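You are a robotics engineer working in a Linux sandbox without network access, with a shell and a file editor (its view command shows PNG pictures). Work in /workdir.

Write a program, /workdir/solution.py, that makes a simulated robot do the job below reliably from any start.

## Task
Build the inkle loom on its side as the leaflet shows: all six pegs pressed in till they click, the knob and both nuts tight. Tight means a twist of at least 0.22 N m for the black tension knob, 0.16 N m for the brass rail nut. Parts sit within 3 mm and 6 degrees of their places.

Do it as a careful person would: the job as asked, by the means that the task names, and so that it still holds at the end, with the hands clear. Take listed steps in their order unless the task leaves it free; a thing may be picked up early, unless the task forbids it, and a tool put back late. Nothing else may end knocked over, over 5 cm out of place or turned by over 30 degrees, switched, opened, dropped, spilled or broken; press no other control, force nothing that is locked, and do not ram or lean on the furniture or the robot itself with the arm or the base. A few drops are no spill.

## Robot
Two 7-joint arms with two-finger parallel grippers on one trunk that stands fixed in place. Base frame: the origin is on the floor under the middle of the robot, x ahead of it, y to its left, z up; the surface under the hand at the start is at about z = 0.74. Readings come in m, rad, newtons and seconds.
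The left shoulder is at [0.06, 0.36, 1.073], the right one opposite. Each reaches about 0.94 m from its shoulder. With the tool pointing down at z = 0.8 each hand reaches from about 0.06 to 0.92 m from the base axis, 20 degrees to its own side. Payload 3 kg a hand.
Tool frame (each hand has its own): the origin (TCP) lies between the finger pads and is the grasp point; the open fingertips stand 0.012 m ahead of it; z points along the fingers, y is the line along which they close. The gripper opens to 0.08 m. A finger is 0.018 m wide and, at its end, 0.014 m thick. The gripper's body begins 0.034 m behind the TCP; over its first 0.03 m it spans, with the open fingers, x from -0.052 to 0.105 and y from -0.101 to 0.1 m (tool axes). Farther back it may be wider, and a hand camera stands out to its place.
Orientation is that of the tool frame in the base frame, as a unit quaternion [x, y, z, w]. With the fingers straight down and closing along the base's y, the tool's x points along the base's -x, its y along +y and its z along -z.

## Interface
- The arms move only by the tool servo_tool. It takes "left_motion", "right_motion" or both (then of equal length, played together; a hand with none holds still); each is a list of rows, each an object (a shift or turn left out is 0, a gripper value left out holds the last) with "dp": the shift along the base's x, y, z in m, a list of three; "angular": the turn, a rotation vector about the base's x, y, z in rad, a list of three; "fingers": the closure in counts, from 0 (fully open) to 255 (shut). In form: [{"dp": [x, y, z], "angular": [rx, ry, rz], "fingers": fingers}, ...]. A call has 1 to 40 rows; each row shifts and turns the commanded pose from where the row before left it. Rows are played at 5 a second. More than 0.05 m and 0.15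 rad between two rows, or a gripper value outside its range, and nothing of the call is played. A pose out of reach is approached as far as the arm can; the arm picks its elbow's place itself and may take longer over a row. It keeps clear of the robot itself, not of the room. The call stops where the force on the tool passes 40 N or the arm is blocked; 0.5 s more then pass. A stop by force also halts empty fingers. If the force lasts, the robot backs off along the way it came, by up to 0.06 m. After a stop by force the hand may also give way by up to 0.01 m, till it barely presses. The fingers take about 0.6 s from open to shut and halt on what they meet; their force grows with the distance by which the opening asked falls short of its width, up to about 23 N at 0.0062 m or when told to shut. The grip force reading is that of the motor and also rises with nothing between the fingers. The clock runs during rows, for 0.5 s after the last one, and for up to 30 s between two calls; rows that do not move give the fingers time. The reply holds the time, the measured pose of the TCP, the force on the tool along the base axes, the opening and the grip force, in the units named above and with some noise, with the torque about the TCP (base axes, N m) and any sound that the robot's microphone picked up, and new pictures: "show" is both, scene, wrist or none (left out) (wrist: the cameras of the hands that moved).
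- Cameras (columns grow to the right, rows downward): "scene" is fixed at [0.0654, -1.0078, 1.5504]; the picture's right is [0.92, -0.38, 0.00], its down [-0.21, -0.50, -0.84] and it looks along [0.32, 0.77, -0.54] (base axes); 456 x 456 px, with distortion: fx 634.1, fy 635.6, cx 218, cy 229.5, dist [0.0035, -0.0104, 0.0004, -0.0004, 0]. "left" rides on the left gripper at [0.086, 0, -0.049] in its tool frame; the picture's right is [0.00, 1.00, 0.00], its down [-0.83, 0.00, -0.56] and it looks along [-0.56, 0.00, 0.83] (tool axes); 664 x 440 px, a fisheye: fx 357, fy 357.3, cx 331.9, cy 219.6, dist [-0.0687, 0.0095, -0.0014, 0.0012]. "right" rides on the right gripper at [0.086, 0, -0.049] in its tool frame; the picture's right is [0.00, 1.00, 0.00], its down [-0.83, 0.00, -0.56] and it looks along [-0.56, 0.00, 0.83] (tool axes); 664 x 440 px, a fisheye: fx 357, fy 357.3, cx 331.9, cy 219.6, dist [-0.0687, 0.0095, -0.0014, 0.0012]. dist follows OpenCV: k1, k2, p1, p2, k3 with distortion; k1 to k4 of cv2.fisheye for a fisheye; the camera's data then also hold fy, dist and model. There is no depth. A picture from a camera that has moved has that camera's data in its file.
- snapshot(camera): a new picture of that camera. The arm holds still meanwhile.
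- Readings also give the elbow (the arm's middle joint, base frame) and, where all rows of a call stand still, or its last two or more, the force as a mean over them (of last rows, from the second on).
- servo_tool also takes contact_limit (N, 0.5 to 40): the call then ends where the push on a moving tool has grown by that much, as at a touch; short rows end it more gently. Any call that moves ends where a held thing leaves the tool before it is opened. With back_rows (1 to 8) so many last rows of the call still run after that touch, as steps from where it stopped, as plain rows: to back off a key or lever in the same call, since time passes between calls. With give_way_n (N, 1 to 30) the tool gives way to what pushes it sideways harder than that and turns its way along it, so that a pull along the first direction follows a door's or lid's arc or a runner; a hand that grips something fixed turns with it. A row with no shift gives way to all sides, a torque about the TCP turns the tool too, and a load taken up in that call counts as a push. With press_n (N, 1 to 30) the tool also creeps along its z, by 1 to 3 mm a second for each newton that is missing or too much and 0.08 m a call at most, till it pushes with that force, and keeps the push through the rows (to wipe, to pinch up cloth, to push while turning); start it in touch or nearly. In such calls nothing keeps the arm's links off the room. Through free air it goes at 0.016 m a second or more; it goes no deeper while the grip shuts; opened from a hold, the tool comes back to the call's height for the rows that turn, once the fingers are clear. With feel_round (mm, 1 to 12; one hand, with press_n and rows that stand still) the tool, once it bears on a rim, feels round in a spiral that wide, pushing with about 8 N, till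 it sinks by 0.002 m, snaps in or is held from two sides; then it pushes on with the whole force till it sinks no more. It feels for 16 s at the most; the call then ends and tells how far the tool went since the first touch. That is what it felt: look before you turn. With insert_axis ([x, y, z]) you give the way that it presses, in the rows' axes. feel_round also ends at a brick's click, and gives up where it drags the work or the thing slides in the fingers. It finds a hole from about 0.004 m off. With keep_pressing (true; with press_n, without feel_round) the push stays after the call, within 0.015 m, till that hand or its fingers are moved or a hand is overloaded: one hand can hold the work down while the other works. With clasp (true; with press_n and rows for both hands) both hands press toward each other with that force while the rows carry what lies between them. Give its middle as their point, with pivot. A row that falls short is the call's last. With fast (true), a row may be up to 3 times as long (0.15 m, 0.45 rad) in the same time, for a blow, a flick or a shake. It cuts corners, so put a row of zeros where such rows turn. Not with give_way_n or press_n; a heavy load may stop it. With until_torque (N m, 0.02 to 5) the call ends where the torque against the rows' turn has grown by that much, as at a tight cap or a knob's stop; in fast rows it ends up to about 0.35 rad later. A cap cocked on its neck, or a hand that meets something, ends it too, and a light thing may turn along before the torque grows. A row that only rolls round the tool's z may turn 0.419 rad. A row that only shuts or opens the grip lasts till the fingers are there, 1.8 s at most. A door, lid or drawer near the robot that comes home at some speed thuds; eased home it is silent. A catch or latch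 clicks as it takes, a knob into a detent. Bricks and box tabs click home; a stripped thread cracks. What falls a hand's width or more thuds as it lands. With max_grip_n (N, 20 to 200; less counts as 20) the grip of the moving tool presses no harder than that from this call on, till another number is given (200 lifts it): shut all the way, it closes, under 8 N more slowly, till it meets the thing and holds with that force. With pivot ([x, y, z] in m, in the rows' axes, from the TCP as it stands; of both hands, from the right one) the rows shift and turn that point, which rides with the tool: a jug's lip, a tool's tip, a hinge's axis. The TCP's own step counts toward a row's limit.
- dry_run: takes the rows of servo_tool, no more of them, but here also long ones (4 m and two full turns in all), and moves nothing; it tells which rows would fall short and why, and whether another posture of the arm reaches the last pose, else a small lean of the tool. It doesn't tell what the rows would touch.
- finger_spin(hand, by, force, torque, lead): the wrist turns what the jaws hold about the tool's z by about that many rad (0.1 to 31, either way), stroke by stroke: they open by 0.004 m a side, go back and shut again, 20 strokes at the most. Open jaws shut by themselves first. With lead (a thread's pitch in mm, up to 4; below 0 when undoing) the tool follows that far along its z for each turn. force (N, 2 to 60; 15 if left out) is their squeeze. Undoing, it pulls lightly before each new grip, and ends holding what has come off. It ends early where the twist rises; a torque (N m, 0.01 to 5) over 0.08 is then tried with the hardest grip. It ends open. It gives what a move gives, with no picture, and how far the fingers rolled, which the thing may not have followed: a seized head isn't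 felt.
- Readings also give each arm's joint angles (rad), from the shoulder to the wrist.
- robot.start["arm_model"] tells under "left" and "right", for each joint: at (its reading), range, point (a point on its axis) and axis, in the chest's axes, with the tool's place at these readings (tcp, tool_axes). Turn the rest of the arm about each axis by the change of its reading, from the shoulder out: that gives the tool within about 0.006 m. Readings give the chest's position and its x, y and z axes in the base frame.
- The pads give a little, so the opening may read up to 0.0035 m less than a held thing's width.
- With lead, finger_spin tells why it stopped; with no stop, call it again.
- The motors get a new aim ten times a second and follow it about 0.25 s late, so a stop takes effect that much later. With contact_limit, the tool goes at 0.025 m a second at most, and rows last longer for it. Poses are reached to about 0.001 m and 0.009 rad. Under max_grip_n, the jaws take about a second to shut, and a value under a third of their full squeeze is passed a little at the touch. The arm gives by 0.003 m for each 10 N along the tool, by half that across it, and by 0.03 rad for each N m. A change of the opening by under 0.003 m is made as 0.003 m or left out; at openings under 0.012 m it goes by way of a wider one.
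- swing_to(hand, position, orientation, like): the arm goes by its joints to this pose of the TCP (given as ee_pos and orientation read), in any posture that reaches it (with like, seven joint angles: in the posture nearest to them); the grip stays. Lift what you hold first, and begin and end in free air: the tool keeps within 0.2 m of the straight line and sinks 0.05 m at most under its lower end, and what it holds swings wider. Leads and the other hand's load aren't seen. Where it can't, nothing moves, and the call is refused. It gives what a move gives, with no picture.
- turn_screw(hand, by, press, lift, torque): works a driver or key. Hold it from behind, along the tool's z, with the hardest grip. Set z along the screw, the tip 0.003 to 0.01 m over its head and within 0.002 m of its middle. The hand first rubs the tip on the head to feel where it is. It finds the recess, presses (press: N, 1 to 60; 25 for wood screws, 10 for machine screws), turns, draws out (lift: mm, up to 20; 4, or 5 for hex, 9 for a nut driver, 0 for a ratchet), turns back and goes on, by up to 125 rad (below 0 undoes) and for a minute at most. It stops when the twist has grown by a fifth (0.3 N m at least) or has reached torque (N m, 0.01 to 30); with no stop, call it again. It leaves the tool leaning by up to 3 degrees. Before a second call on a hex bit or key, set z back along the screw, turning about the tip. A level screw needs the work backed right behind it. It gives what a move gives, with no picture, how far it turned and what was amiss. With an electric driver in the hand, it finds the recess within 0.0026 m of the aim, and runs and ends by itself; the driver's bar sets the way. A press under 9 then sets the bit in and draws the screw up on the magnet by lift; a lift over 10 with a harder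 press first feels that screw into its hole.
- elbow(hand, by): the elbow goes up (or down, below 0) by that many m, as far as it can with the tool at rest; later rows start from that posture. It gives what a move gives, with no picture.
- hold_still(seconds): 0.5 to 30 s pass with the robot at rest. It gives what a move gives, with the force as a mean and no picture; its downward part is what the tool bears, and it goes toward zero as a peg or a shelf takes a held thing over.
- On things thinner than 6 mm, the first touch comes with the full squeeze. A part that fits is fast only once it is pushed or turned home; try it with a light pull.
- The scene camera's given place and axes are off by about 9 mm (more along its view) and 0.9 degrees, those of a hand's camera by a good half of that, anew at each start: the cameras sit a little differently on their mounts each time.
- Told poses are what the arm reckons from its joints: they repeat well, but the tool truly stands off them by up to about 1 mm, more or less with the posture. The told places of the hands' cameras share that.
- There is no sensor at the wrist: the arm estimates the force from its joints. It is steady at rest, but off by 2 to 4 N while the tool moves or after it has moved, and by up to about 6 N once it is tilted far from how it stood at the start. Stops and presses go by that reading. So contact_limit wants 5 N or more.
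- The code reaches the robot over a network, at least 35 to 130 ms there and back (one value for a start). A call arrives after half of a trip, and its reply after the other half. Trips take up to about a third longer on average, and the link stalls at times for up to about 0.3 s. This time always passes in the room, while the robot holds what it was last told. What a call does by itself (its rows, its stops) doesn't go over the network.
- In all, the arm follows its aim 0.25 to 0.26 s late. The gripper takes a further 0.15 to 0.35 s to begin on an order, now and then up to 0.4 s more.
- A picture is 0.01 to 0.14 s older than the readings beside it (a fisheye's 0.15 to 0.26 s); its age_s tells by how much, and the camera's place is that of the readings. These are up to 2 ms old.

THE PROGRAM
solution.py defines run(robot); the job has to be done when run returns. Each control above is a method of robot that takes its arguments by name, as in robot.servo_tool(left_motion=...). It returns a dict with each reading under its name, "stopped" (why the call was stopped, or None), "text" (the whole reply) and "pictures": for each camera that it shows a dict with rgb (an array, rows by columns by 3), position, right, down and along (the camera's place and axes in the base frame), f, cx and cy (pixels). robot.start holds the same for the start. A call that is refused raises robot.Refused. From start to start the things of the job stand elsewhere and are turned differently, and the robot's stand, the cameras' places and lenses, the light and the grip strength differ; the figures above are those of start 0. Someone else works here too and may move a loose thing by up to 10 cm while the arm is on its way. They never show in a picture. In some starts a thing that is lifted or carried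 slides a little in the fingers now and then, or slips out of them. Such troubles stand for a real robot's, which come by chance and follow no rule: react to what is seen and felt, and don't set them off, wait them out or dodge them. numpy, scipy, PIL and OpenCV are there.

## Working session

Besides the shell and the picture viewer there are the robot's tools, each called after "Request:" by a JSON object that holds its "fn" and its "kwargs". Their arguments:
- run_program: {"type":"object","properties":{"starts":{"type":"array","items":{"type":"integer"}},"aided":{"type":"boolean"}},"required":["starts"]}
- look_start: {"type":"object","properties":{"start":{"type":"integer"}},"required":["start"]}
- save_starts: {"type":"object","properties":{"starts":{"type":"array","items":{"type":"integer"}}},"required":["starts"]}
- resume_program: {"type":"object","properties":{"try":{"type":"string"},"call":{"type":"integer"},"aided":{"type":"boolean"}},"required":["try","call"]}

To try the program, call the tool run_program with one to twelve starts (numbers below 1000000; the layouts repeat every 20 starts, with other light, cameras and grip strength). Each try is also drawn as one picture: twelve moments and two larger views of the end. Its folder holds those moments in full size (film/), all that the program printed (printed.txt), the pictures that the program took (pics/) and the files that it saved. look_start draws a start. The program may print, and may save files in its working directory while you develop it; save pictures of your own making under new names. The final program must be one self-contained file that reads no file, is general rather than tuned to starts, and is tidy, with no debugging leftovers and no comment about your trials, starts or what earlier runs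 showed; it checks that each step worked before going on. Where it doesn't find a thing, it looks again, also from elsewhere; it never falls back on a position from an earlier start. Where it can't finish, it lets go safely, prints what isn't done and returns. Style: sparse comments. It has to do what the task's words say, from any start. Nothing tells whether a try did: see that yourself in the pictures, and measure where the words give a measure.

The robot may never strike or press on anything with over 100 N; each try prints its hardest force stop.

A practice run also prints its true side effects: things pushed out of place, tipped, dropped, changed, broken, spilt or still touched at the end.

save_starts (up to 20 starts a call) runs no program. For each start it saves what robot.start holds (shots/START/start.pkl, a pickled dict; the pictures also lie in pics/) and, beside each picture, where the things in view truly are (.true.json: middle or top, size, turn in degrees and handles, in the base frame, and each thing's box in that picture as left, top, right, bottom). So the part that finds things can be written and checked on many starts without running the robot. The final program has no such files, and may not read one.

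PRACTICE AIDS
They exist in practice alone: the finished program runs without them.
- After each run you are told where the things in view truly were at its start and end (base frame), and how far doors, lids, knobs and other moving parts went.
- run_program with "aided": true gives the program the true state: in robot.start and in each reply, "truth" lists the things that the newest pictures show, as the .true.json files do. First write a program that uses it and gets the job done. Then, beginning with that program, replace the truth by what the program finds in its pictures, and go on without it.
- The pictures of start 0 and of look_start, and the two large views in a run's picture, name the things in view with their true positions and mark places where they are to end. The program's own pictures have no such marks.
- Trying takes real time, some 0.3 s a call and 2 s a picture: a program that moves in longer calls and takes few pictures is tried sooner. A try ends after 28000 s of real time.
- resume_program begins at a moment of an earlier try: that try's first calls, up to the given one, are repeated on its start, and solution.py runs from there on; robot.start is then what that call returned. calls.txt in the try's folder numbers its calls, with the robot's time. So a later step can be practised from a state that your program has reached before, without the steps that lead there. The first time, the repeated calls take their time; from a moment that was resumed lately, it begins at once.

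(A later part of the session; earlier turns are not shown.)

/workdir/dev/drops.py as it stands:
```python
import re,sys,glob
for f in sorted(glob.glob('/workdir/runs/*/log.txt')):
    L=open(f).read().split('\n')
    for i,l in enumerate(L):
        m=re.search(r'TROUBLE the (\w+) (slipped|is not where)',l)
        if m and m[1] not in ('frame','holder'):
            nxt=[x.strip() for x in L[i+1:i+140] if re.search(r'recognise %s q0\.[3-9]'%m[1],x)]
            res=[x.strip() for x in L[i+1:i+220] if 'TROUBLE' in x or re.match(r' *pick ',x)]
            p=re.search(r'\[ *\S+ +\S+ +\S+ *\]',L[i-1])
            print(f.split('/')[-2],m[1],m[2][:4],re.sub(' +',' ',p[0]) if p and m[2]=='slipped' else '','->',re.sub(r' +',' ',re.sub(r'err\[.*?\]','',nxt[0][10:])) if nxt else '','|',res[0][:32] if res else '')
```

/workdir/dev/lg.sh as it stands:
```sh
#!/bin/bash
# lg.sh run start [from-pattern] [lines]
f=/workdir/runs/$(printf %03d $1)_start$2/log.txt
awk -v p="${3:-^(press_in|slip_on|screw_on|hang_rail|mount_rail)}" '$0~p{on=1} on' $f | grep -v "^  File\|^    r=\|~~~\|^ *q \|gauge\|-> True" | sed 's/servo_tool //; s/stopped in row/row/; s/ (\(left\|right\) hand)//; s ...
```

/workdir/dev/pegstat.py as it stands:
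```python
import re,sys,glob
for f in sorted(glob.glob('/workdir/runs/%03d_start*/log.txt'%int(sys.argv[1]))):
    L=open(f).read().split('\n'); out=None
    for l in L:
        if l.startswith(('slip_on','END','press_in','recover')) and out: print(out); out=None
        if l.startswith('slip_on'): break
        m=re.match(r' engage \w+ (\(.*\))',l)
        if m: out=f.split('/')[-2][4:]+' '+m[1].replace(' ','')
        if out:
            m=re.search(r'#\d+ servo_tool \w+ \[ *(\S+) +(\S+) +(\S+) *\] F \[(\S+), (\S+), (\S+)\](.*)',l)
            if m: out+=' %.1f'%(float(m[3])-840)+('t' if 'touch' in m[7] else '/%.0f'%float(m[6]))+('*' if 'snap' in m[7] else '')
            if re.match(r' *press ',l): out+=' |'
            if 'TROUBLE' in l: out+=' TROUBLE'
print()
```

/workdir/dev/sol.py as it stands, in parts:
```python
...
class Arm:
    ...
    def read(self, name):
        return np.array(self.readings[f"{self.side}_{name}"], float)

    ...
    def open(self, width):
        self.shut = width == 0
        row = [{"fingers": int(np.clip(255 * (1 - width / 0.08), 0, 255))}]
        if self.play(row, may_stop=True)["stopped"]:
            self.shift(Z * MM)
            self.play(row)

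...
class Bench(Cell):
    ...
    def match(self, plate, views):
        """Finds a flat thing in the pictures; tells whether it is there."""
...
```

View /workdir/dev/a.png

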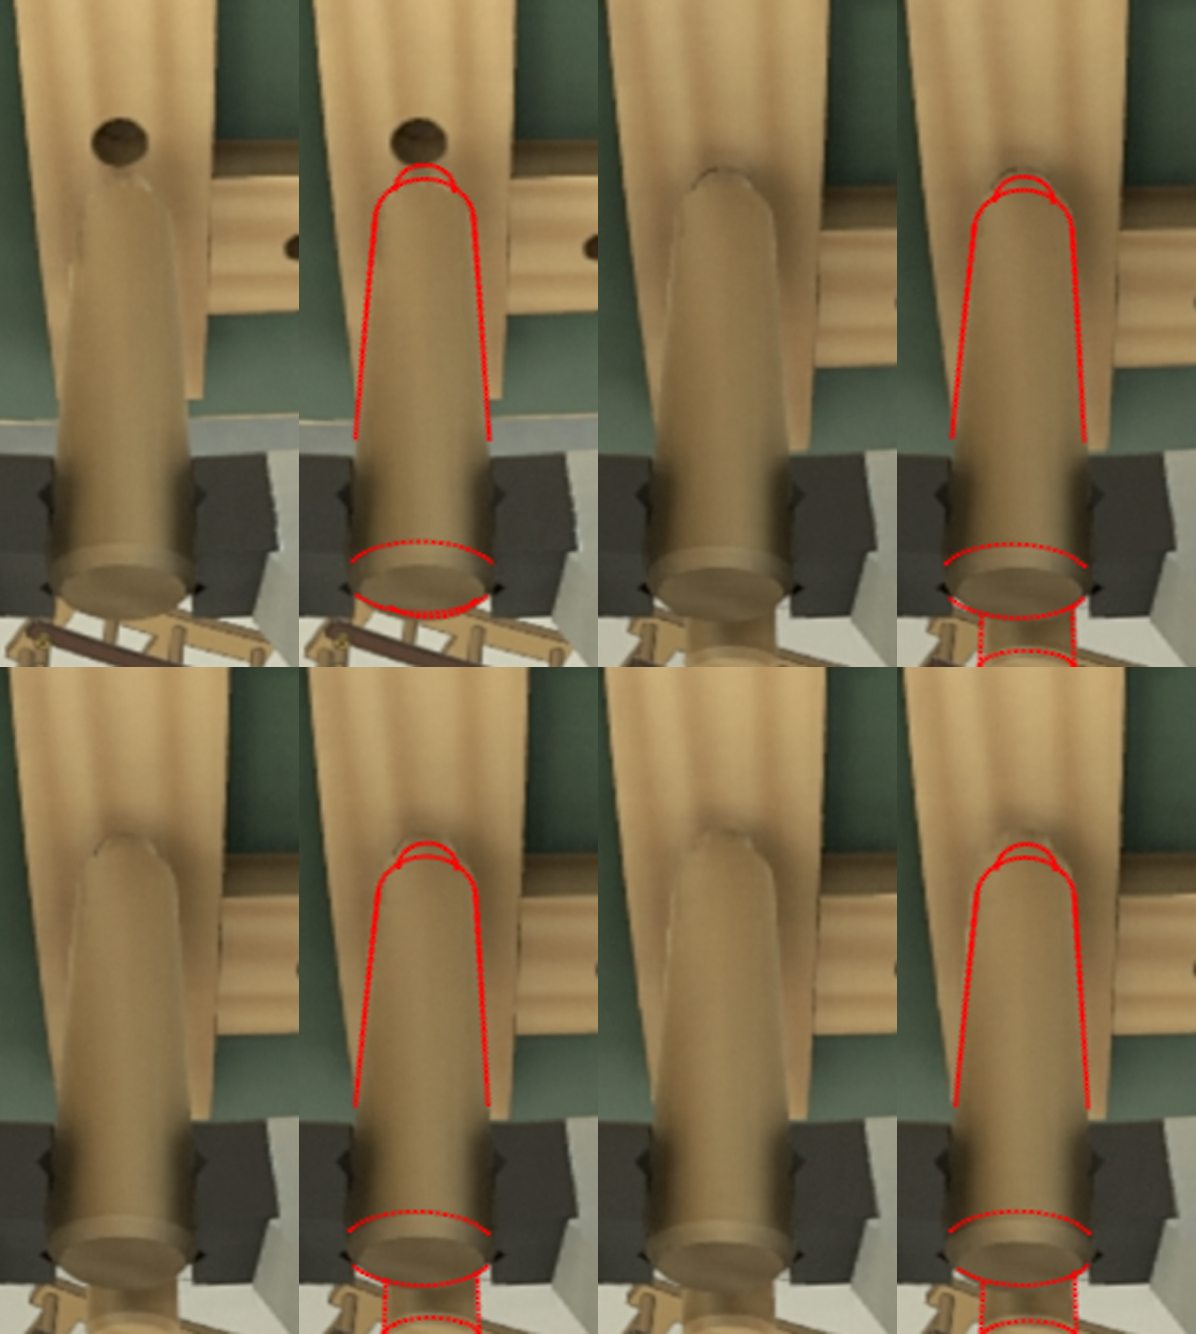

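```bash
cd /workdir/dev; python3 - <<'E'
import re,glob,numpy as np
rows=[]
for f in sorted(glob.glob('/workdir/runs/02[5-9]_start*/log.txt')):
    L=open(f).read().split('\n')
    for i,l in enumerate(L):
        if re.match(r' engage ',l) and 'fit_best peg' in L[i+1]:
            m=re.search(r'q(\S+) moved .* tilt (\S+)/(\d+)',L[i+1]); j=i+1; n=0
            while j<len(L) and L[j].startswith('  '):
                n+='fit frame' in L[j]; j+=1
            rows.append((float(m[1]),float(m[2]),int(m[3]),n,f.split('/')[-2],l.split('[')[0]))
R=np.array([r[:4] for r in rows]); print(len(R),'true tilt counts',np.unique(R[:,2],return_counts=True),'tries',np.unique(R[:,3],return_counts=True))
for lo,hi in((0,.2),(.2,.3),(.3,.4),(.4,.5),(.5,1)):
    s=R[(R[:,0]>=lo)&(R[:,0]<hi)]; print(lo,hi,len(s),'est tilt pct',np.percentile(s[:,1],[50,90,100]) if len(s) else '')
for r in rows:
    if r[3]>1 or r[2]>0 or r[1]>1.2: print(r)
E
python3 drops.py 2>/dev/null | grep -i peg | head
```

```text
207 true tilt counts (array([ 0.,  1.,  2., 27.]), array([ 77, 125,   4,   1])) tries (array([ 1.,  2., 12.]), array([179,  27,   1]))
0 0.2 4 est tilt pct [0.4  0.99 1.2 ]
0.2 0.3 5 est tilt pct [0.9  3.38 4.7 ]
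0.3 0.4 16 est tilt pct [0.7 1.  1.1]
0.4 0.5 49 est tilt pct [0.8  1.22 1.5 ]
0.5 1 133 est tilt pct [0.9 1.3 1.9]
(0.52, 0.7, 1, 1, '025_start12', ' engage left (-35, 0) ')
(0.53, 0.5, 0, 2, '025_start12', ' engage left (-35, 82) ')
(0.57, 0.7, 1, 2, '025_start12', ' engage left (65, 0) ')
(0.4, 1.2, 1, 2, '025_start12', ' engage left (-35, 145) ')
(0.38, 0.9, 1, 2, '025_start12', ' engage left (130, 82) ')
(0.57, 0.2, 1, 2, '025_start12', ' engage left (130, 145) ')
(0.6, 1.1, 1, 1, '025_start13', ' engage left (130, 82) ')
(0.52, 0.9, 1, 2, '025_start13', ' engage left (-35, 145) ')
(0.57, 0.8, 1, 1, '025_start13', ' engage left (65, 0) ')
(0.52, 0.7, 0, 2, '025_start13', ' engage left (-35, 82) ')
(0.38, 0.8, 1, 1, '025_start13', ' engage left (-35, 0) ')
(0.61, 1.0, 1, 2, '025_start15', ' engage left (130, 82) ')
(0.64, 0.8, 0, 2, '025_start15', ' engage left (65, 0) ')
(0.5, 0.8, 1, 1, '025_start15', ' engage left (-35, 82) ')
(0.57, 1.1, 1, 1, '025_start17', ' engage left (130, 145) ')
(0.42, 1.3, 0, 1, '025_start17', ' engage left (-35, 145) ')
(0.6, 1.4, 1, 2, '025_start17', ' engage left (-35, 82) ')
(0.66, 1.1, 1, 1, '025_start17', ' engage left (-35, 0) ')
(0.62, 1.1, 1, 1, '025_start19', ' engage left (130, 145) ')
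(0.58, 1.2, 1, 1, '025_start19', ' engage left (130, 82) ')
(0.46, 0.9, 1, 2, '025_start19', ' engage left (-35, 145) ')
(0.55, 1.5, 2, 2, '025_start19', ' engage left (-35, 145) ')
(0.37, 0.3, 0, 2, '025_start19', ' engage left (-35, 82) ')
(0.64, 1.1, 1, 1, '025_start19', ' engage left (-35, 0) ')
(0.56, 1.0, 1, 1, '025_start21', ' engage left (130, 145) ')
(0.58, 1.3, 1, 2, '025_start21', ' engage left (130, 82) ')
(0.64, 1.0, 1, 1, '025_start21', ' engage left (-35, 145) ')
(0.51, 1.0, 1, 1, '025_start21', ' engage left (-35, 82) ')
(0.65, 0.7, 1, 2, '025_start21', ' engage left (65, 0) ')
(0.43, 0.7, 1, 2, '025_start21', ' engage left (-35, 0) ')
(0.62, 1.0, 1, 2, '025_start24', ' engage left (130, 145) ')
(0.6, 1.4, 1, 2, '025_start24', ' engage left (130, 82) ')
(0.6, 1.2, 1, 2, '025_start24', ' engage left (-35, 145) ')
(0.25, 4.7, 27, 2, '025_start24', ' engage left (-35, 145) ')
(0.6, 0.6, 1, 1, '025_start25', ' engage left (130, 145) ')
(0.59, 0.5, 0, 2, '025_start25', ' engage left (130, 82) ')
(0.7, 1.3, 1, 1, '025_start25', ' engage right (-35, 145) ')
(0.64, 1.4, 1, 2, '025_start25', ' engage left (65, 0) ')
(0.64, 0.7, 1, 1, '025_start25', ' engage left (-35, 0) ')
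(0.6, 0.9, 1, 1, '025_start27', ' engage left (-35, 82) ')
(0.59, 0.8, 0, 2, '025_start3', ' engage right (130, 145) ')
(0.47, 1.3, 1, 2, '025_start3', ' engage left (130, 82) ')
(0.61, 0.3, 1, 1, '025_start3', ' engage right (-35, 145) ')
(0.49, 0.9, 1, 1, '025_start31', ' engage left (130, 145) ')
(0.52, 1.3, 1, 2, '025_start31', ' engage left (130, 82) ')
(0.51, 1.0, 1, 2, '025_start31', ' engage left (-35, 145) ')
(0.49, 1.5, 1, 1, '025_start9', ' engage left (-35, 0) ')
(0.32, 0.7, 1, 1, '025_start9', ' engage left (-35, 82) ')
(0.53, 1.0, 0, 2, '025_start9', ' engage left (-35, 145) ')
(0.53, 1.2, 1, 1, '027_start12', ' engage left (-35, 0) ')
(0.4, 0.7, 1, 1, '027_start12', ' engage left (-35, 82) ')
(0.64, 0.8, 1, 1, '027_start12', ' engage left (65, 0) ')
(0.35, 0.7, 1, 1, '027_start12', ' engage left (-35, 145) ')
(0.43, 1.1, 1, 1, '027_start12', ' engage left (130, 82) ')
(0.61, 0.3, 1, 1, '027_start12', ' engage left (130, 145) ')
(0.65, 0.5, 1, 1, '027_start22', ' engage right (130, 145) ')
(0.44, 0.8, 1, 1, '027_start22', ' engage right (-35, 145) ')
(0.7, 1.2, 1, 1, '027_start22', ' engage left (65, 0) ')
(0.63, 1.2, 1, 1, '027_start22', ' engage left (-35, 82) ')
(0.65, 1.2, 1, 1, '027_start22', ' engage left (-35, 0) ')
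(0.62, 1.0, 1, 1, '027_start23', ' engage right (130, 145) ')
(0.46, 0.6, 1, 1, '027_start23', ' engage left (130, 82) ')
(0.41, 1.1, 1, 1, '027_start23', ' engage left (-35, 82) ')
(0.62, 0.7, 1, 1, '027_start23', ' engage left (-35, 0) ')
(0.72, 0.6, 1, 1, '027_start24', ' engage left (130, 145) ')
(0.57, 0.9, 1, 1, '027_start24', ' engage left (130, 82) ')
(0.59, 0.8, 1, 1, '027_start24', ' engage left (-35, 145) ')
(0.55, 0.2, 1, 1, '027_start24', ' engage left (-35, 82) ')
(0.65, 0.9, 1, 1, '027_start24', ' engage left (65, 0) ')
(0.49, 0.3, 1, 1, '027_start24', ' engage left (-35, 0) ')
(0.61, 1.4, 1, 1, '027_start26', ' engage left (65, 0) ')
(0.63, 1.0, 1, 1, '027_start26', ' engage right (-35, 82) ')
(0.55, 1.2, 1, 1, '027_start26', ' engage left (-35, 145) ')
(0.4, 0.8, 1, 1, '027_start26', ' engage left (130, 82) ')
(0.52, 1.3, 1, 1, '027_start27', ' engage left (130, 82) ')
(0.56, 0.9, 1, 1, '027_start27', ' engage left (-35, 145) ')
(0.67, 0.9, 1, 1, '027_start27', ' engage left (65, 0) ')
(0.52, 1.5, 1, 1, '027_start28', ' engage right (130, 145) ')
(0.55, 1.3, 2, 1, '027_start28', ' engage left (130, 82) ')
(0.66, 1.5, 2, 1, '027_start28', ' engage right (-35, 145) ')
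(0.55, 1.6, 1, 1, '027_start28', ' engage left (65, 0) ')
(0.69, 0.8, 1, 1, '027_start28', ' engage left (-35, 0) ')
(0.44, 1.1, 1, 1, '027_start30', ' engage left (130, 145) ')
(0.31, 0.8, 1, 1, '027_start30', ' engage left (130, 82) ')
(0.16, 0.5, 1, 1, '027_start30', ' engage left (-35, 145) ')
(0.44, 1.0, 1, 1, '027_start30', ' engage left (-35, 0) ')
(0.53, 0.8, 1, 1, '027_start31', ' engage left (130, 82) ')
(0.58, 1.1, 1, 1, '027_start31', ' engage left (-35, 145) ')
(0.49, 0.7, 1, 1, '027_start31', ' engage left (65, 0) ')
(0.62, 0.7, 1, 1, '027_start31', ' engage left (-35, 0) ')
(0.31, 0.9, 1, 1, '027_start34', ' engage left (-35, 82) ')
(0.33, 1.0, 1, 1, '027_start34', ' engage left (-35, 0) ')
(0.47, 1.2, 1, 1, '027_start9', ' engage left (-35, 0) ')
(0.51, 0.7, 1, 1, '027_start9', ' engage left (65, 0) ')
(0.4, 1.0, 1, 1, '027_start9', ' engage left (-35, 82) ')
(0.41, 1.0, 1, 1, '027_start9', ' engage left (130, 82) ')
(0.46, 1.0, 1, 1, '027_start9', ' engage left (130, 145) ')
(0.53, 1.7, 1, 1, '029_start100', ' engage left (-35, 0) ')
(0.5, 0.8, 1, 1, '029_start100', ' engage left (-35, 145) ')
(0.57, 0.6, 1, 1, '029_start100', ' engage left (130, 82) ')
(0.58, 0.6, 1, 1, '029_start100', ' engage left (130, 145) ')
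(0.43, 0.9, 1, 1, '029_start1004', ' engage left (130, 145) ')
(0.55, 0.8, 1, 1, '029_start1004', ' engage left (130, 82) ')
(0.51, 0.9, 1, 1, '029_start1004', ' engage left (-35, 145) ')
(0.56, 1.2, 1, 1, '029_start1004', ' engage left (-35, 82) ')
(0.49, 1.3, 1, 1, '029_start1004', ' engage left (65, 0) ')
(0.31, 0.2, 1, 1, '029_start1004', ' engage left (-35, 0) ')
(0.43, 0.9, 1, 1, '029_start1008', ' engage left (130, 82) ')
(0.41, 0.9, 1, 1, '029_start1008', ' engage left (65, 0) ')
(0.43, 0.6, 1, 1, '029_start1008', ' engage left (-35, 82) ')
(0.46, 0.5, 1, 1, '029_start1008', ' engage left (-35, 0) ')
(0.58, 1.0, 1, 1, '029_start101', ' engage left (-35, 145) ')
(0.42, 0.7, 1, 1, '029_start101', ' engage left (-35, 82) ')
(0.61, 0.6, 1, 1, '029_start101', ' engage left (65, 0) ')
(0.43, 0.7, 1, 1, '029_start101', ' engage left (-35, 0) ')
(0.4, 0.7, 1, 1, '029_start1012', ' engage left (-35, 0) ')
(0.43, 0.5, 1, 1, '029_start1012', ' engage left (65, 0) ')
(0.56, 1.9, 2, 1, '029_start1012', ' engage left (130, 145) ')
(0.48, 1.0, 1, 1, '029_start1013', ' engage left (130, 82) ')
(0.59, 0.7, 1, 1, '029_start1013', ' engage left (65, 0) ')
(0.43, 0.4, 1, 1, '029_start1013', ' engage left (-35, 82) ')
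(0.38, 1.0, 1, 1, '029_start1013', ' engage left (-35, 0) ')
(0.29, 1.4, 0, 12, '029_start1014', ' engage left (-35, 82) ')
(0.53, 0.8, 1, 1, '029_start1015', ' engage left (130, 82) ')
(0.53, 1.1, 1, 1, '029_start1015', ' engage left (65, 0) ')
(0.46, 1.3, 1, 1, '029_start1015', ' engage left (-35, 82) ')
(0.24, 0.3, 1, 1, '029_start1016', ' engage left (130, 145) ')
(0.48, 1.0, 1, 1, '029_start1017', ' engage left (-35, 145) ')
(0.68, 1.0, 1, 1, '029_start1017', ' engage left (65, 0) ')
(0.63, 1.1, 1, 1, '029_start1017', ' engage left (-35, 0) ')
(0.6, 0.7, 1, 1, '029_start1018', ' engage left (130, 145) ')
(0.6, 1.5, 1, 1, '029_start1018', ' engage left (130, 82) ')
(0.4, 0.3, 1, 1, '029_start1018', ' engage left (-35, 145) ')
(0.62, 0.7, 1, 1, '029_start1018', ' engage left (65, 0) ')
(0.53, 1.3, 1, 1, '029_start1018', ' engage left (-35, 82) ')
(0.57, 1.1, 1, 1, '029_start1018', ' engage left (-35, 0) ')
(0.46, 0.8, 1, 1, '029_start1019', ' engage left (130, 82) ')
(0.57, 0.6, 1, 1, '029_start1019', ' engage left (-35, 82) ')
(0.66, 0.6, 1, 1, '029_start1019', ' engage left (-35, 0) ')
025_start15 peg slip [546.2 97.8 979.7] -> peg q0.54 [647.4 192.8 748.6] tilt 101.8/102 | pick peg left yaw-2.36 pitch-0.0
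029_start1016 peg is n  ->  | pick peg left yaw3.14 pitch-0.00
029_start1016 peg is n  ->  | pick peg left yaw3.14 pitch-0.00
```

```bash
cd /workdir; dev/lg.sh 29 1016 "^press_in" 200 | grep -n -B8 -A22 TROUBLE | grep -v "^[0-9]*-   *#" | head -70
```

```text
54-  -> 0.003
55-press_in peg (-35, 82) #196p22
56- fetch peg (-35, 82) #196p22
57-  pick peg left yaw3.14 pitch-0.00 lean-0.00 local[-0. 0. -6.] m0.15 #196p22
58-   fit holder q0.87 moved [0.2 0.7 0.2] turn [ 0. -0. -0.1] err[ 0.3 2. -1.2] tilt 0.0/0 p23
59-   fit peg q0.30 moved [-0.2 -0.4 0.4]  err[-0.1 1.8 -1.4] tilt 0.2/0 p24
60:   TROUBLE the peg is not where it was [#208 p24]
61-recover peg (-35, 82) #208p24
62- find_plate frame #208p24
63-  match frame #217p25
64-   fit frame q0.85 moved [0.2 2.4 0.2] turn [ 0. -0. 0.7] err[-0.8 -0.1 -0.3] tilt 0.0/0 p25
65- count_pegs #217p25
66-  find_plate holder #217p25
67-   match holder #225p26
68-    fit holder q0.87 moved [-0.4 2.5 -0.1] turn [ 0. -0. 0.1] err[ 0.6 0.5 -0.1] tilt 0.0/0 p26
69-  fit holder q0.72 moved [-0.3 0.5 -0.8]  err[ 0.4 1. -0.9] tilt 0.0/0 p28
70-  fit peg q0.03 moved [-0.2 -0. -0.1] turn [ 0.2 0.2 -0. ] err[ 0.1 -53.5 -0.5] tilt 0.3/0 p28
71-  fit peg q0.04 moved [ 0. -0. 0.2] turn [ 0.1 -0. -0. ] err[ 0.5 -53.5 -0.2] tilt 0.1/0 p28
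72-  fit peg q0.43 moved [-0.3 -0.2 -0.9] turn [ 0.1 -0.2 -0. ] err[ 0.2 1.3 -1.3] tilt 0.3/0 p28
73-  fit peg q0.49 moved [-0.3 -0.2 -0.3] turn [ 0. -0.3 -0. ] err[ 0.4 1.4 -0.7] tilt 0.3/0 p28
74-  fit peg q0.45 moved [-0.3 -0.1 -0.8] turn [-0.1 -0.2 0. ] err[ 0.2 1.3 -1.2] tilt 0.2/0 p28
75-  fit peg q0.39 moved [-0.2 -0.1 -0.5] turn [ 0.1 -0.5 -0. ] err[ 0.6 1.5 -0.9] tilt 0.5/0 p28
76-press_in peg (-35, 82) #235p28
77- fetch peg (-35, 82) #235p28
78-  pick peg left yaw3.14 pitch-0.00 lean0.00 local[-0.1 0. -6. ] m0.15 #235p28
79-   fit holder q0.88 moved [ 0.1 0.8 -0.4] turn [ 0. -0. 0.] err[ 0.5 1.8 -1.3] tilt 0.0/0 p29
80-   fit peg q0.25 moved [-0.3 -0.4 0.3]  err[ 0.1 1.7 -1.4] tilt 0.3/0 p30
81:   TROUBLE the peg is not where it was [#246 p30]
82-recover peg (-35, 82) #246p30
83- find_plate frame #246p30
84-  match frame #255p31
85-   fit frame q0.85 moved [0.2 2.4 0.3] turn [0. 0. 0.7] err[-0.9 -0.1 -0.2] tilt 0.0/0 p31
86- count_pegs #255p31
87-  find_plate holder #255p31
88-   match holder #263p32
89-    fit holder q0.87 moved [-0.3 2.5 0. ] turn [-0. -0. 0.1] err[0.7 0.5 0. ] tilt 0.0/0 p32
90-  fit holder q0.71 moved [-0.2 0.2 -0.6]  err[ 0.5 0.6 -0.6] tilt 0.0/0 p34
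91-  fit peg q0.03 moved [ 0.2 -0.2 0. ] turn [-0.1 0.1 0. ] err[ 0.7 -54.3 -0.1] tilt 0.2/0 p34
92-  fit peg q0.03 moved [ 0.5 -0.6 0. ] turn [ 0.1 -0.1 -0. ] err[ 1.1 -54.4 -0.1] tilt 0.1/0 p34
93-  fit peg q0.43 moved [-0.3 -0.1 -0.9] turn [ 0.2 -0.2 -0. ] err[ 0.3 1. -1. ] tilt 0.3/0 p34
94-  fit peg q0.49 moved [-0.5 -0. -0.1] turn [ 0. -0.3 0. ] err[ 0.3 1.2 -0.2] tilt 0.3/0 p34
95-  fit peg q0.48 moved [-0.3 -0.1 -0.7] turn [-0.2 -0. 0. ] err[ 0.1 0.9 -0.8] tilt 0.2/0 p34
96-  fit peg q0.41 moved [-0.4 -0.1 -0.4] turn [ 0.2 -0.4 -0. ] err[ 0.4 1.3 -0.5] tilt 0.5/0 p34
97-press_in peg (-35, 82) #273p34
98- fetch peg (-35, 82) #273p34
99-  pick peg left yaw3.14 pitch-0.00 lean0.00 local[-0.1 0. -6. ] m0.15 #273p34
100-   fit holder q0.91 moved [-0. 1.2 -0.2] turn [ 0. -0. -0.] err[ 0.5 1.8 -0.8] tilt 0.0/0 p35
101-   fit peg q0.26 moved [-0.3 -0.9 0.1]  err[-0. 1.4 -1.2] tilt 0.3/0 p36
103- engage left (-35, 82) #289p36
```

```bash
cd /workdir/dev; (python3 pegstat.py 27; python3 pegstat.py 29) | awk '{split($3,a,"t"); if (a[1]>10) print}' | cut -c1-170; (python3 pegstat.py 27; python3 pegstat.py 29) | awk '{split($3,a,"t"); print int(a[1])}' | sort -n | uniq -c | tr '\n' ';'; python3 rv.py same 29:1016:23,24 29:1014:42,43
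```

```text
start15 (-35,145) 12.8t 12.2t | 12.1/4 11.1/6 10.2/8 9.7/11 9.2/13 9.2/-2 | 9.2/3 9.2/7 8.9/12 8.4/14 5.0/11* 5.1/-2
start15 (65,0) 14.2t 10.9t 10.9t | 10.9/5 10.5/8 9.9/10 7.2/11 6.0/11* 6.1/1
start22 (130,145) 11.6t 10.5t 9.5t 8.4t 8.1t | 8.1/3 8.0/5 7.3/8 6.3/11 3.6/9 2.3/10* 2.4/-1
start23 (-35,145) 11.8t 9.4t 8.5t | 8.6/3 8.3/5 7.8/6 7.1/9 6.8/10 3.4/8* 3.2/0
start24 (-35,145) 10.4t 9.0t 8.1t | 8.1/3 7.5/6 7.0/8 6.3/12 3.4/9* 3.4/-0
start24 (65,0) 11.2t 9.3t 8.4t | 8.3/5 7.9/7 6.9/10 6.4/12 3.6/10* 3.4/-0
start24 (-35,0) 12.1t 10.3t 8.6t 8.5t | 8.5/3 8.0/8 7.5/10 6.8/13 6.9/-6 | 6.8/-2 6.8/4 6.8/9 6.8/13 8.3/-6 189.5/-0 24.7t 24.7t | 24.7/3 24.7/6 24.6/10 24.4/12 20.5/11* 
start26 (65,0) 10.7t 8.1t 7.6t | 7.6/6 7.1/10 6.0/13 5.4/14 2.6/13* 2.6/3
start26 (130,82) 10.3t 9.4t | 8.6/4 7.1/7 6.4/10 5.0/14 3.9/10 1.5/10* 1.5/-0
start26 (130,145) 11.1t 9.6t 7.3t 7.3t | 6.9/6 6.0/11 3.9/10 1.9/11* 4.2/-3
start27 (130,145) 14.4t 12.8t 11.4t 11.3t | 11.3/6 10.7/10 10.2/12 7.6/12 5.9/12* 5.9/-1
start27 (65,0) 10.6t 10.5t | 10.4/6 8.5/6 7.8/8 7.0/11 6.5/13 3.3/10* 3.2/2
start27 (-35,0) 10.5t 9.6t | 9.6/3 8.1/5 7.7/7 6.9/10 6.3/12 6.0/-3 | 6.0/-1 6.0/4 6.0/9 5.8/13 2.9/11* 2.9/-6
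start28 (130,145) 11.2t 10.1t 9.6t | 9.4/3 9.4/7 8.7/10 8.1/12 5.1/10 3.7/12* 3.6/-2
start30 (130,145) 10.8t 10.8t | 10.8/3 9.0/4 8.5/6 7.5/10 7.1/11 7.0/13 3.4/11* 3.2/2
start30 (65,0) 10.8t 10.1t | 10.1/4 8.3/6 7.5/8 6.6/11 6.0/13 3.7/11 1.8/12* 1.8/0
start31 (130,82) 10.1t 9.7t | 9.7/5 7.8/6 7.3/6 6.7/9 6.1/13 5.5/14 1.5/12* 1.4/4
start31 (-35,82) 10.1t 9.0t 7.9t 7.8t | 7.8/6 7.2/9 6.7/11 5.9/15 3.1/11* 2.8/4
start31 (-35,0) 10.4t 8.1t 7.1t 7.0t | 6.9/6 6.2/10 5.6/12 4.8/14 1.9/11* 1.8/1
start34 (130,145) 11.1t 10.6t | 10.6/5 8.8/5 8.3/7 7.6/10 6.9/12 6.2/15 6.3/2 | 6.3/6 6.1/9 6.0/12 3.4/10* 3.4/3
start34 (130,82) 16.6t 13.4t 12.9t | 12.9/4 11.2/5 10.8/8 10.0/10 9.6/12 9.1/14 8.3/16 8.3/4 | 8.3/7 8.3/10 8.3/14 5.2/12* 5.0/7
start34 (-35,82) 10.1t 8.8t 7.5t 7.1t | 7.1/5 7.0/9 6.6/10 6.2/12 5.4/14 1.5/11* 1.5/2
start34 (65,0) 12.3t 10.8t 9.9t | 9.9/4 9.6/8 9.1/10 8.2/13 7.7/15 7.7/2 | 7.7/5 7.8/9 7.8/13 5.4/12 3.8/14* 3.9/2
start34 (-35,0) 11.8t 8.6t 8.3t | 8.3/5 7.5/10 6.9/12 6.4/14 5.4/17 5.7/2 | 5.7/6 5.7/10 5.7/14 2.6/12* 2.6/2
start9 (-35,145) 14.9t 11.6t 11.1t | 11.1/5 10.5/7 9.7/9 9.2/10 6.6/11 5.1/11* 5.1/1
start9 (130,145) 12.0t 9.5t 9.4t | 9.3/4 7.1/5 6.6/7 6.1/10 5.0/13 2.3/11* 2.1/-2
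start100 (-35,0) 11.5t 9.8t 8.2t 8.2t | 8.1/3 7.4/4 7.0/7 6.3/10 5.7/14 2.2/11* 2.2/2
start1008 (130,145) 12.3t 9.6t 9.0t | 9.0/4 8.4/8 7.9/9 7.1/12 4.5/11 3.2/13* 3.1/-2
start101 (65,0) 10.7t 10.0t | 10.0/3 8.7/5 7.6/8 7.3/10 6.5/13 3.5/11 2.3/12* 2.2/-2
start1012 (-35,0) 10.2t 10.0t | 10.0/6 8.2/7 7.8/9 7.1/11 6.5/13 6.0/16 2.0/12* 2.0/4
start1012 (-35,82) 10.5t 8.6t 8.4t | 8.4/5 7.6/6 7.2/9 6.7/11 6.0/15 6.2/2 | 6.2/6 6.1/9 6.1/13 3.5/11 2.2/12* 2.2/3
start1012 (65,0) 13.4t 8.2t 7.5t | 7.5/4 7.3/8 6.3/11 5.9/13 5.0/13 1.4/13* 1.5/-0
start1012 (-35,145) 10.3t 10.0t | 10.0/6 7.9/7 7.4/10 6.7/12 6.3/14 3.6/12 2.1/13* 2.1/2
start1012 (130,82) 11.8t 8.2t 7.1t 7.0t | 7.0/7 6.5/11 5.7/13 4.9/16 1.3/13* 1.5/-1
start1012 (130,145) 12.7t 11.1t 10.9t | 10.9/7 10.0/10 9.4/13 7.2/11 5.3/12* 5.2/-1
start1013 (-35,145) 10.1t 8.7t 8.4t | 8.4/6 8.1/9 7.6/9 6.7/12 6.2/14 3.0/13* 2.9/4
start1014 (-35,82) 14.5t 14.4t | 14.4/4 14.4/7 14.4/10 14.0/13 13.9/16 14.3/2 14.2t 14.1t | 14.1/2 14.0/5 14.0/9 14.0/12 13.9/15 14.1/2 13.8t 13.7t | 13.7/3 13.7/6 13.7/9
start1015 (130,82) 10.4t 9.6t | 9.6/4 8.6/5 7.8/8 7.3/11 6.3/14 3.7/11 2.4/12* 2.3/0
start1015 (-35,145) 12.7t 8.8t 7.3t 7.2t | 7.2/6 6.5/9 6.0/12 5.3/14 2.0/12* 1.7/-1
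start1015 (-35,0) 11.3t 9.8t 9.4t | 9.3/8 8.8/11 7.8/13 5.3/10 3.8/13* 4.2/-3
start1018 (130,82) 10.2t 8.3t | 7.8/5 6.8/8 6.3/10 5.7/12 2.6/10* 2.4/5
start1018 (65,0) 10.1t 8.8t 7.7t 7.6t | 7.6/4 7.0/8 6.5/9 5.7/13 2.7/10* 2.6/0
start1018 (-35,82) 10.1t 9.1t 8.0t 7.8t | 7.7/4 7.1/8 6.7/10 6.2/12 3.1/10 1.8/12* 1.9/-0
      2 0;      2 4;      2 5;      2 6;     15 7;     37 8;     35 9;     26 10;     10 11;      7 12;      1 13;      4 14;      1 16;
```

View /workdir/dev/a.png

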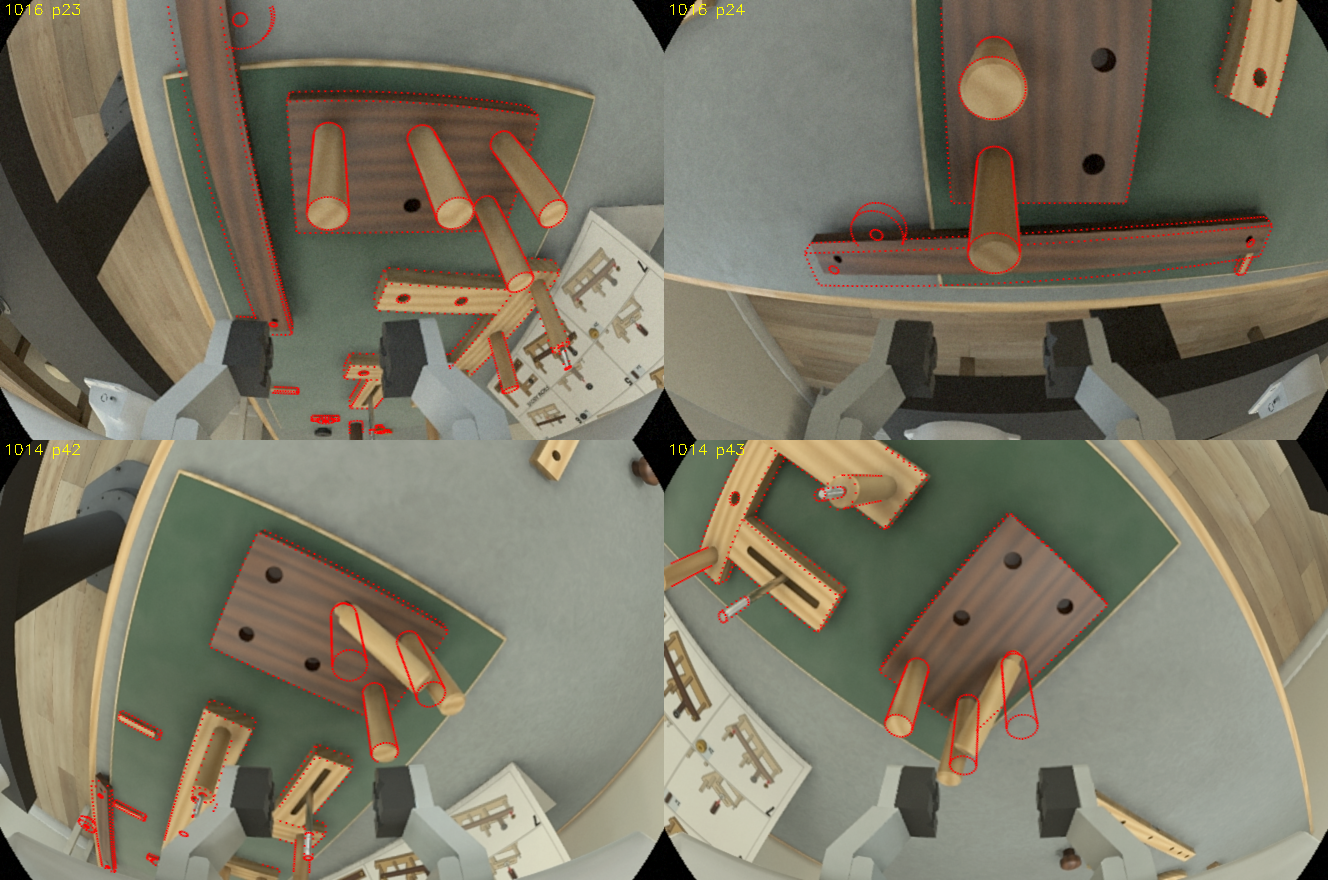

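```bash
cd /workdir; dev/lg.sh 29 1008 "^slip_on washer" 62 | cut -c1-130; echo ======; dev/lg.sh 29 1012 "^slip_on rail" 45 | cut -c1-140
```

```text
slip_on washer (-125, 113) #413p35
 fetch washer (-125, 113) #413p35
  find washer #413p35
   examine washer #413p35
    recognise washer q0.54 [ 363. -224.1 758.9] err[-1. 0.9 0.9] tilt 0.0/0
    recognise sleeve q0.40 [ 267. -220.9 784.4] err[-281. 51.1 -0.6] tilt 90.0/0
    recognise knob q0.53 [ 401.6 -284.4 761.6] err[-1.4 0.6 0.6] tilt 0.0/0
  pick washer left yaw-2.36 pitch0.00 lean-0.00 local[ 0. 0. 13.] m-0.77 #425p37
   fit washer q0.60 moved [ 0.7 0. -1.3]  err[-0.2 0.9 -0.5] tilt 0.0/0 p39
    #451 left [ 363.8 -224.2 771.3] F [-0.7, 0.6, 1.0] Tz -0.1 w 0.03 
    #452 left [ 363.9 -224.3 779.8] F [0.0, 0.4, 1.2] Tz -0.14 w 0.0 row 2: the held thing left the tool
   TROUBLE the washer slipped out of the fingers [#452 p39]
recover washer (-125, 113) #452p39
 find_plate frame #452p39
  match frame #458p40
   fit frame q0.57 moved [ 1.9 -1.1 -0.1] turn [-0. -0. 1.] err[-0.1 0.7 -0.6] tilt 0.0/0 p40
slip_on washer (-125, 113) #458p40
 fetch washer (-125, 113) #458p40
  find washer #458p40
   examine washer #458p40
    recognise washer q0.55 [ 369.3 -233.4 758. ] err[-1.7 0.6 -0. ] tilt 23.2/23
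    recognise sleeve q0.39 [ 263.7 -220.6 780.6] err[-284.3 51.4 -4.4] tilt 90.0/0
    recognise knob q0.51 [ 401.5 -284.2 761.6] err[-1.5 0.8 0.6] tilt 0.0/0
  make_room washer #473p42
   TROUBLE the fingers can't get at the washer [#473 p42]
recover washer (-125, 113) #473p42
 find_plate frame #473p42
  match frame #482p43
   fit frame q0.56 moved [ 1.9 -0.6 -0.1] turn [-0. -0. 1.] err[-0.1 1.2 -0.6] tilt 0.0/0 p43
slip_on washer (-125, 113) #482p43
 fetch washer (-125, 113) #482p43
  find washer #482p43
   examine washer #482p43
    recognise washer q0.58 [ 369.6 -233.6 758.1] err[-1.4 0.4 0.1] tilt 23.4/23
    recognise sleeve q0.33 [ 258.7 -205.7 778.5] err[-289.3 66.3 -6.5] tilt 90.0/0
    recognise knob q0.55 [ 401.6 -284.3 761.6] err[-1.4 0.7 0.6] tilt 0.0/0
  pick washer left yaw-1.56 pitch0.41 lean0.00 local[-5.2 0. 11.9] m-0.82 #497p45
   fit washer q0.57 moved [ 0.7 0.1 -1.1] turn [0.5 0.5 0.2] err[-0.7 0.5 -1. ] tilt 23.9/23 p47
    #518 left [ 370.3 -234.5 769. ] F [0.2, 0.1, 0.9] Tz 0.13 w 0.045 row 12: touch
    #519 left [ 370. -233.7 769.3] F [0.4, -0.2, 1.0] Tz 0.08 w 0.045 row 2: touch
    #522 left [ 370.7 -233.1 770.2] F [1.2, -0.3, 0.1] Tz 0.14 w 0.0304 
 engage left (-125, 113) #523p47
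  fit_best washer q0.52 moved [ 0. -0. -0.1] turn [-2.1 0.5] err[-0.1 -1.3 -1.1] tilt 2.1/2 p48
  fit frame q0.62 moved [-0.8 -0.1 -0.2] turn [-0. 0. -0.3] err[-0.9 0.7 -0.8] tilt 0.0/0 p48
  fit frame q0.61 moved [-0.3 0.2 0.2] turn [-0. 0. -0.1] err[-1.2 0.8 -0.7] tilt 0.0/0 p49
  fit_best washer q0.55 moved [115.8 122.6 -0.4] turn [0.1 0.5] err[-0.4 0. -1.6] tilt 0.5/0 p49
  -> -1.893
slip_on sleeve (-125, 113) #541p49
 fetch sleeve (-125, 113) #541p49
  find sleeve #541p49
   examine sleeve #541p49
    recognise sleeve q0.32 [ 217.2 -106.6 775.9] err[-328.8 166.4 -9.1] tilt 90.0/0
   examine sleeve #557p51
    recognise sleeve q0.07 [ 215.2 -212.7 783.1] err[-330.8 60.3 -1.9] tilt 90.0/0
    recognise sleeve q0.05 [ 216.1 -109. 775.7] err[-329.9 164. -9.3] tilt 90.0/0
    -> False
   recognise sleeve q0.14 [ 204.3 -314.8 777. ] err[-341.7 -41.8 -8. ] tilt 90.0/0
   examine sleeve #574p54
    recognise sleeve q0.18 [ 210.1 -318.7 777.5] err[-335.9 -45.7 -7.5] tilt 90.0/0
    recognise knob q0.06 [ 236.9 -208.5 757.5] err[-161.7 76.4 -2.3] tilt 53.2/0
    -> False
   recognise sleeve q0.49 [ 197.3 -381.4 776.5] err[-348.7 -108.4 -8.5] tilt 90.0/0
======
slip_on rail (0, 0) #621p65
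 fetch rail (0, 0) #621p65
  find rail #621p65
   find_rail #621p65
    match rail #634p67
     fit rail q0.39 moved [ 0.3 5.7 -0.1] turn [-0. 0. 0.7] err[ 1.3 7.7 11.9] tilt 0.0/20 p67
    fit_best rail q0.72 moved [ -0.2 -6.4 -12.6] turn [-18.9 0.6] err[ 1.2 1.4 -0.8] tilt 19.3/20 p67
  pick rail right yaw1.59 pitch0.02 lean0.16 local[-0.2 0. 10. ] m-0.47 #634p67
   fit rail q0.52 moved [-1.6 0.8 1.2] turn [ 0. 0. -0.] err[-0.4 2.2 0.4] tilt 19.3/20 p69
    #661 right [304.8 174.3 762.6] F [-1.3, -0.5, 0.7] Tz 0.16 w 0.032 
 engage_rail right (0, 0) #662p69
  fit_best rail q0.83 moved [-0.1 0. -2.6] turn [ 0.3 -0.5] err[-0.4 2.1 -0.7] tilt 0.6/3 p70
  fit frame q0.87 moved [ 0.4 -0.5 -0.3] turn [ 0. -0. -0.1] err[-0.2 0. -1.1] tilt 0.0/0 p70
   #676 right [629.4 -54.5 890.5] F [-0.7, -0.2, 2.0] Tz 0.3 w 0.0317 row 5: touch
   #677 right [629.4 -54.5 890.5] F [-0.9, -0.4, 2.2] Tz 0.3 w 0.0317 row 3: touch
  fit_best rail q0.80 moved [0.1 0. 0.3] turn [-0. 0.2] err[-0.2 2.2 -0.4] tilt 0.2/3 p71
  fit_best rail q0.84 moved [-0. -0. -0.1] turn [-0. 0.2] err[ 0.1 2.1 -1. ] tilt 0.2/3 p72
  fit frame q0.85 moved [-0. 0.3 -0.1] turn [ 0. -0. -0.] err[-0.2 0.3 -1.2] tilt 0.0/0 p72
  fit_best rail q0.83 moved [ 0.2 0. -0.2] turn [-0.2 0.1] err[-0.6 2.1 -0.6] tilt 0.2/3 p73
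  #693 right [629.1 -52.8 866.9] F [-0.3, -1.3, 0.1] Tz 0.17 w 0.0315 row 7: touch
  #694 right [629.2 -52.7 866.9] F [-0.6, -1.6, 0.7] Tz 0.11 w 0.0315 row 2: touch
  fit frame q0.83 moved [ 0.3 -0.3 0.2]  err[ 0.1 0.1 -1.1] tilt 0.0/0 p74
  fit_best rail q0.69 moved [ 0. 0.1 88.8] turn [0. 1.1] err[0.1 0.6 2.2] tilt 1.1/0 p74
  -> 2.805
 TROUBLE the rail is not home [#698 p74]
recover rail (0, 0) #698p74
 find_plate frame #698p74
  match frame #703p75
   fit frame q0.67 moved [ 1.6 -1. -0.1] turn [ 0. -0. 0.1] err[-0.3 -0.5 -0.6] tilt 0.0/0 p75
  fit frame q0.82 moved [ 0.2 0.4 -0.6]  err[-0.1 -0.1 -1.2] tilt 0.0/0 p77
  fit_best rail q0.79 moved [ 0.1 0. 85. ] turn [0.4 0.1] err[-0.1 0.5 -1.7] tilt 0.4/0 p77
  -> -1.035
  fit frame q0.83 moved [-0.2 0.3 -0.3] turn [ 0. -0. -0.] err[-0.4 0.2 -1.4] tilt 0.0/0 p77
  fit_best rail q0.73 moved [-0.1 0.1 85. ] turn [-0.7 -0.2] err[-0.5 0.8 -2. ] tilt 0.7/0 p77
  -> -1.039
slip_on rail (0, 0) #713p77
screw_on nut (-160, 0) #713p77
 fetch nut (-160, 0) #713p77
  find nut #713p77
   examine nut #713p77
    recognise nut q0.77 [ 419.6 -318.4 760.6] err[-0.4 0.6 -0.4] tilt 0.0/0
  pick nut right yaw1.57 pitch0.00 lean-0.00 local[0. 0. 4.] m0.05 #724p79
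   fit nut q0.80 moved [ 0. 1.5 -1.6]  err[-0.3 2.1 -2. ] tilt 0.0/0 p81
    #746 right [ 419.6 -316.7 764.7] F [0.1, -1.1, -0.6] Tz 0.23 w 0.023 
 engage right (-160, 0) #747p81
```

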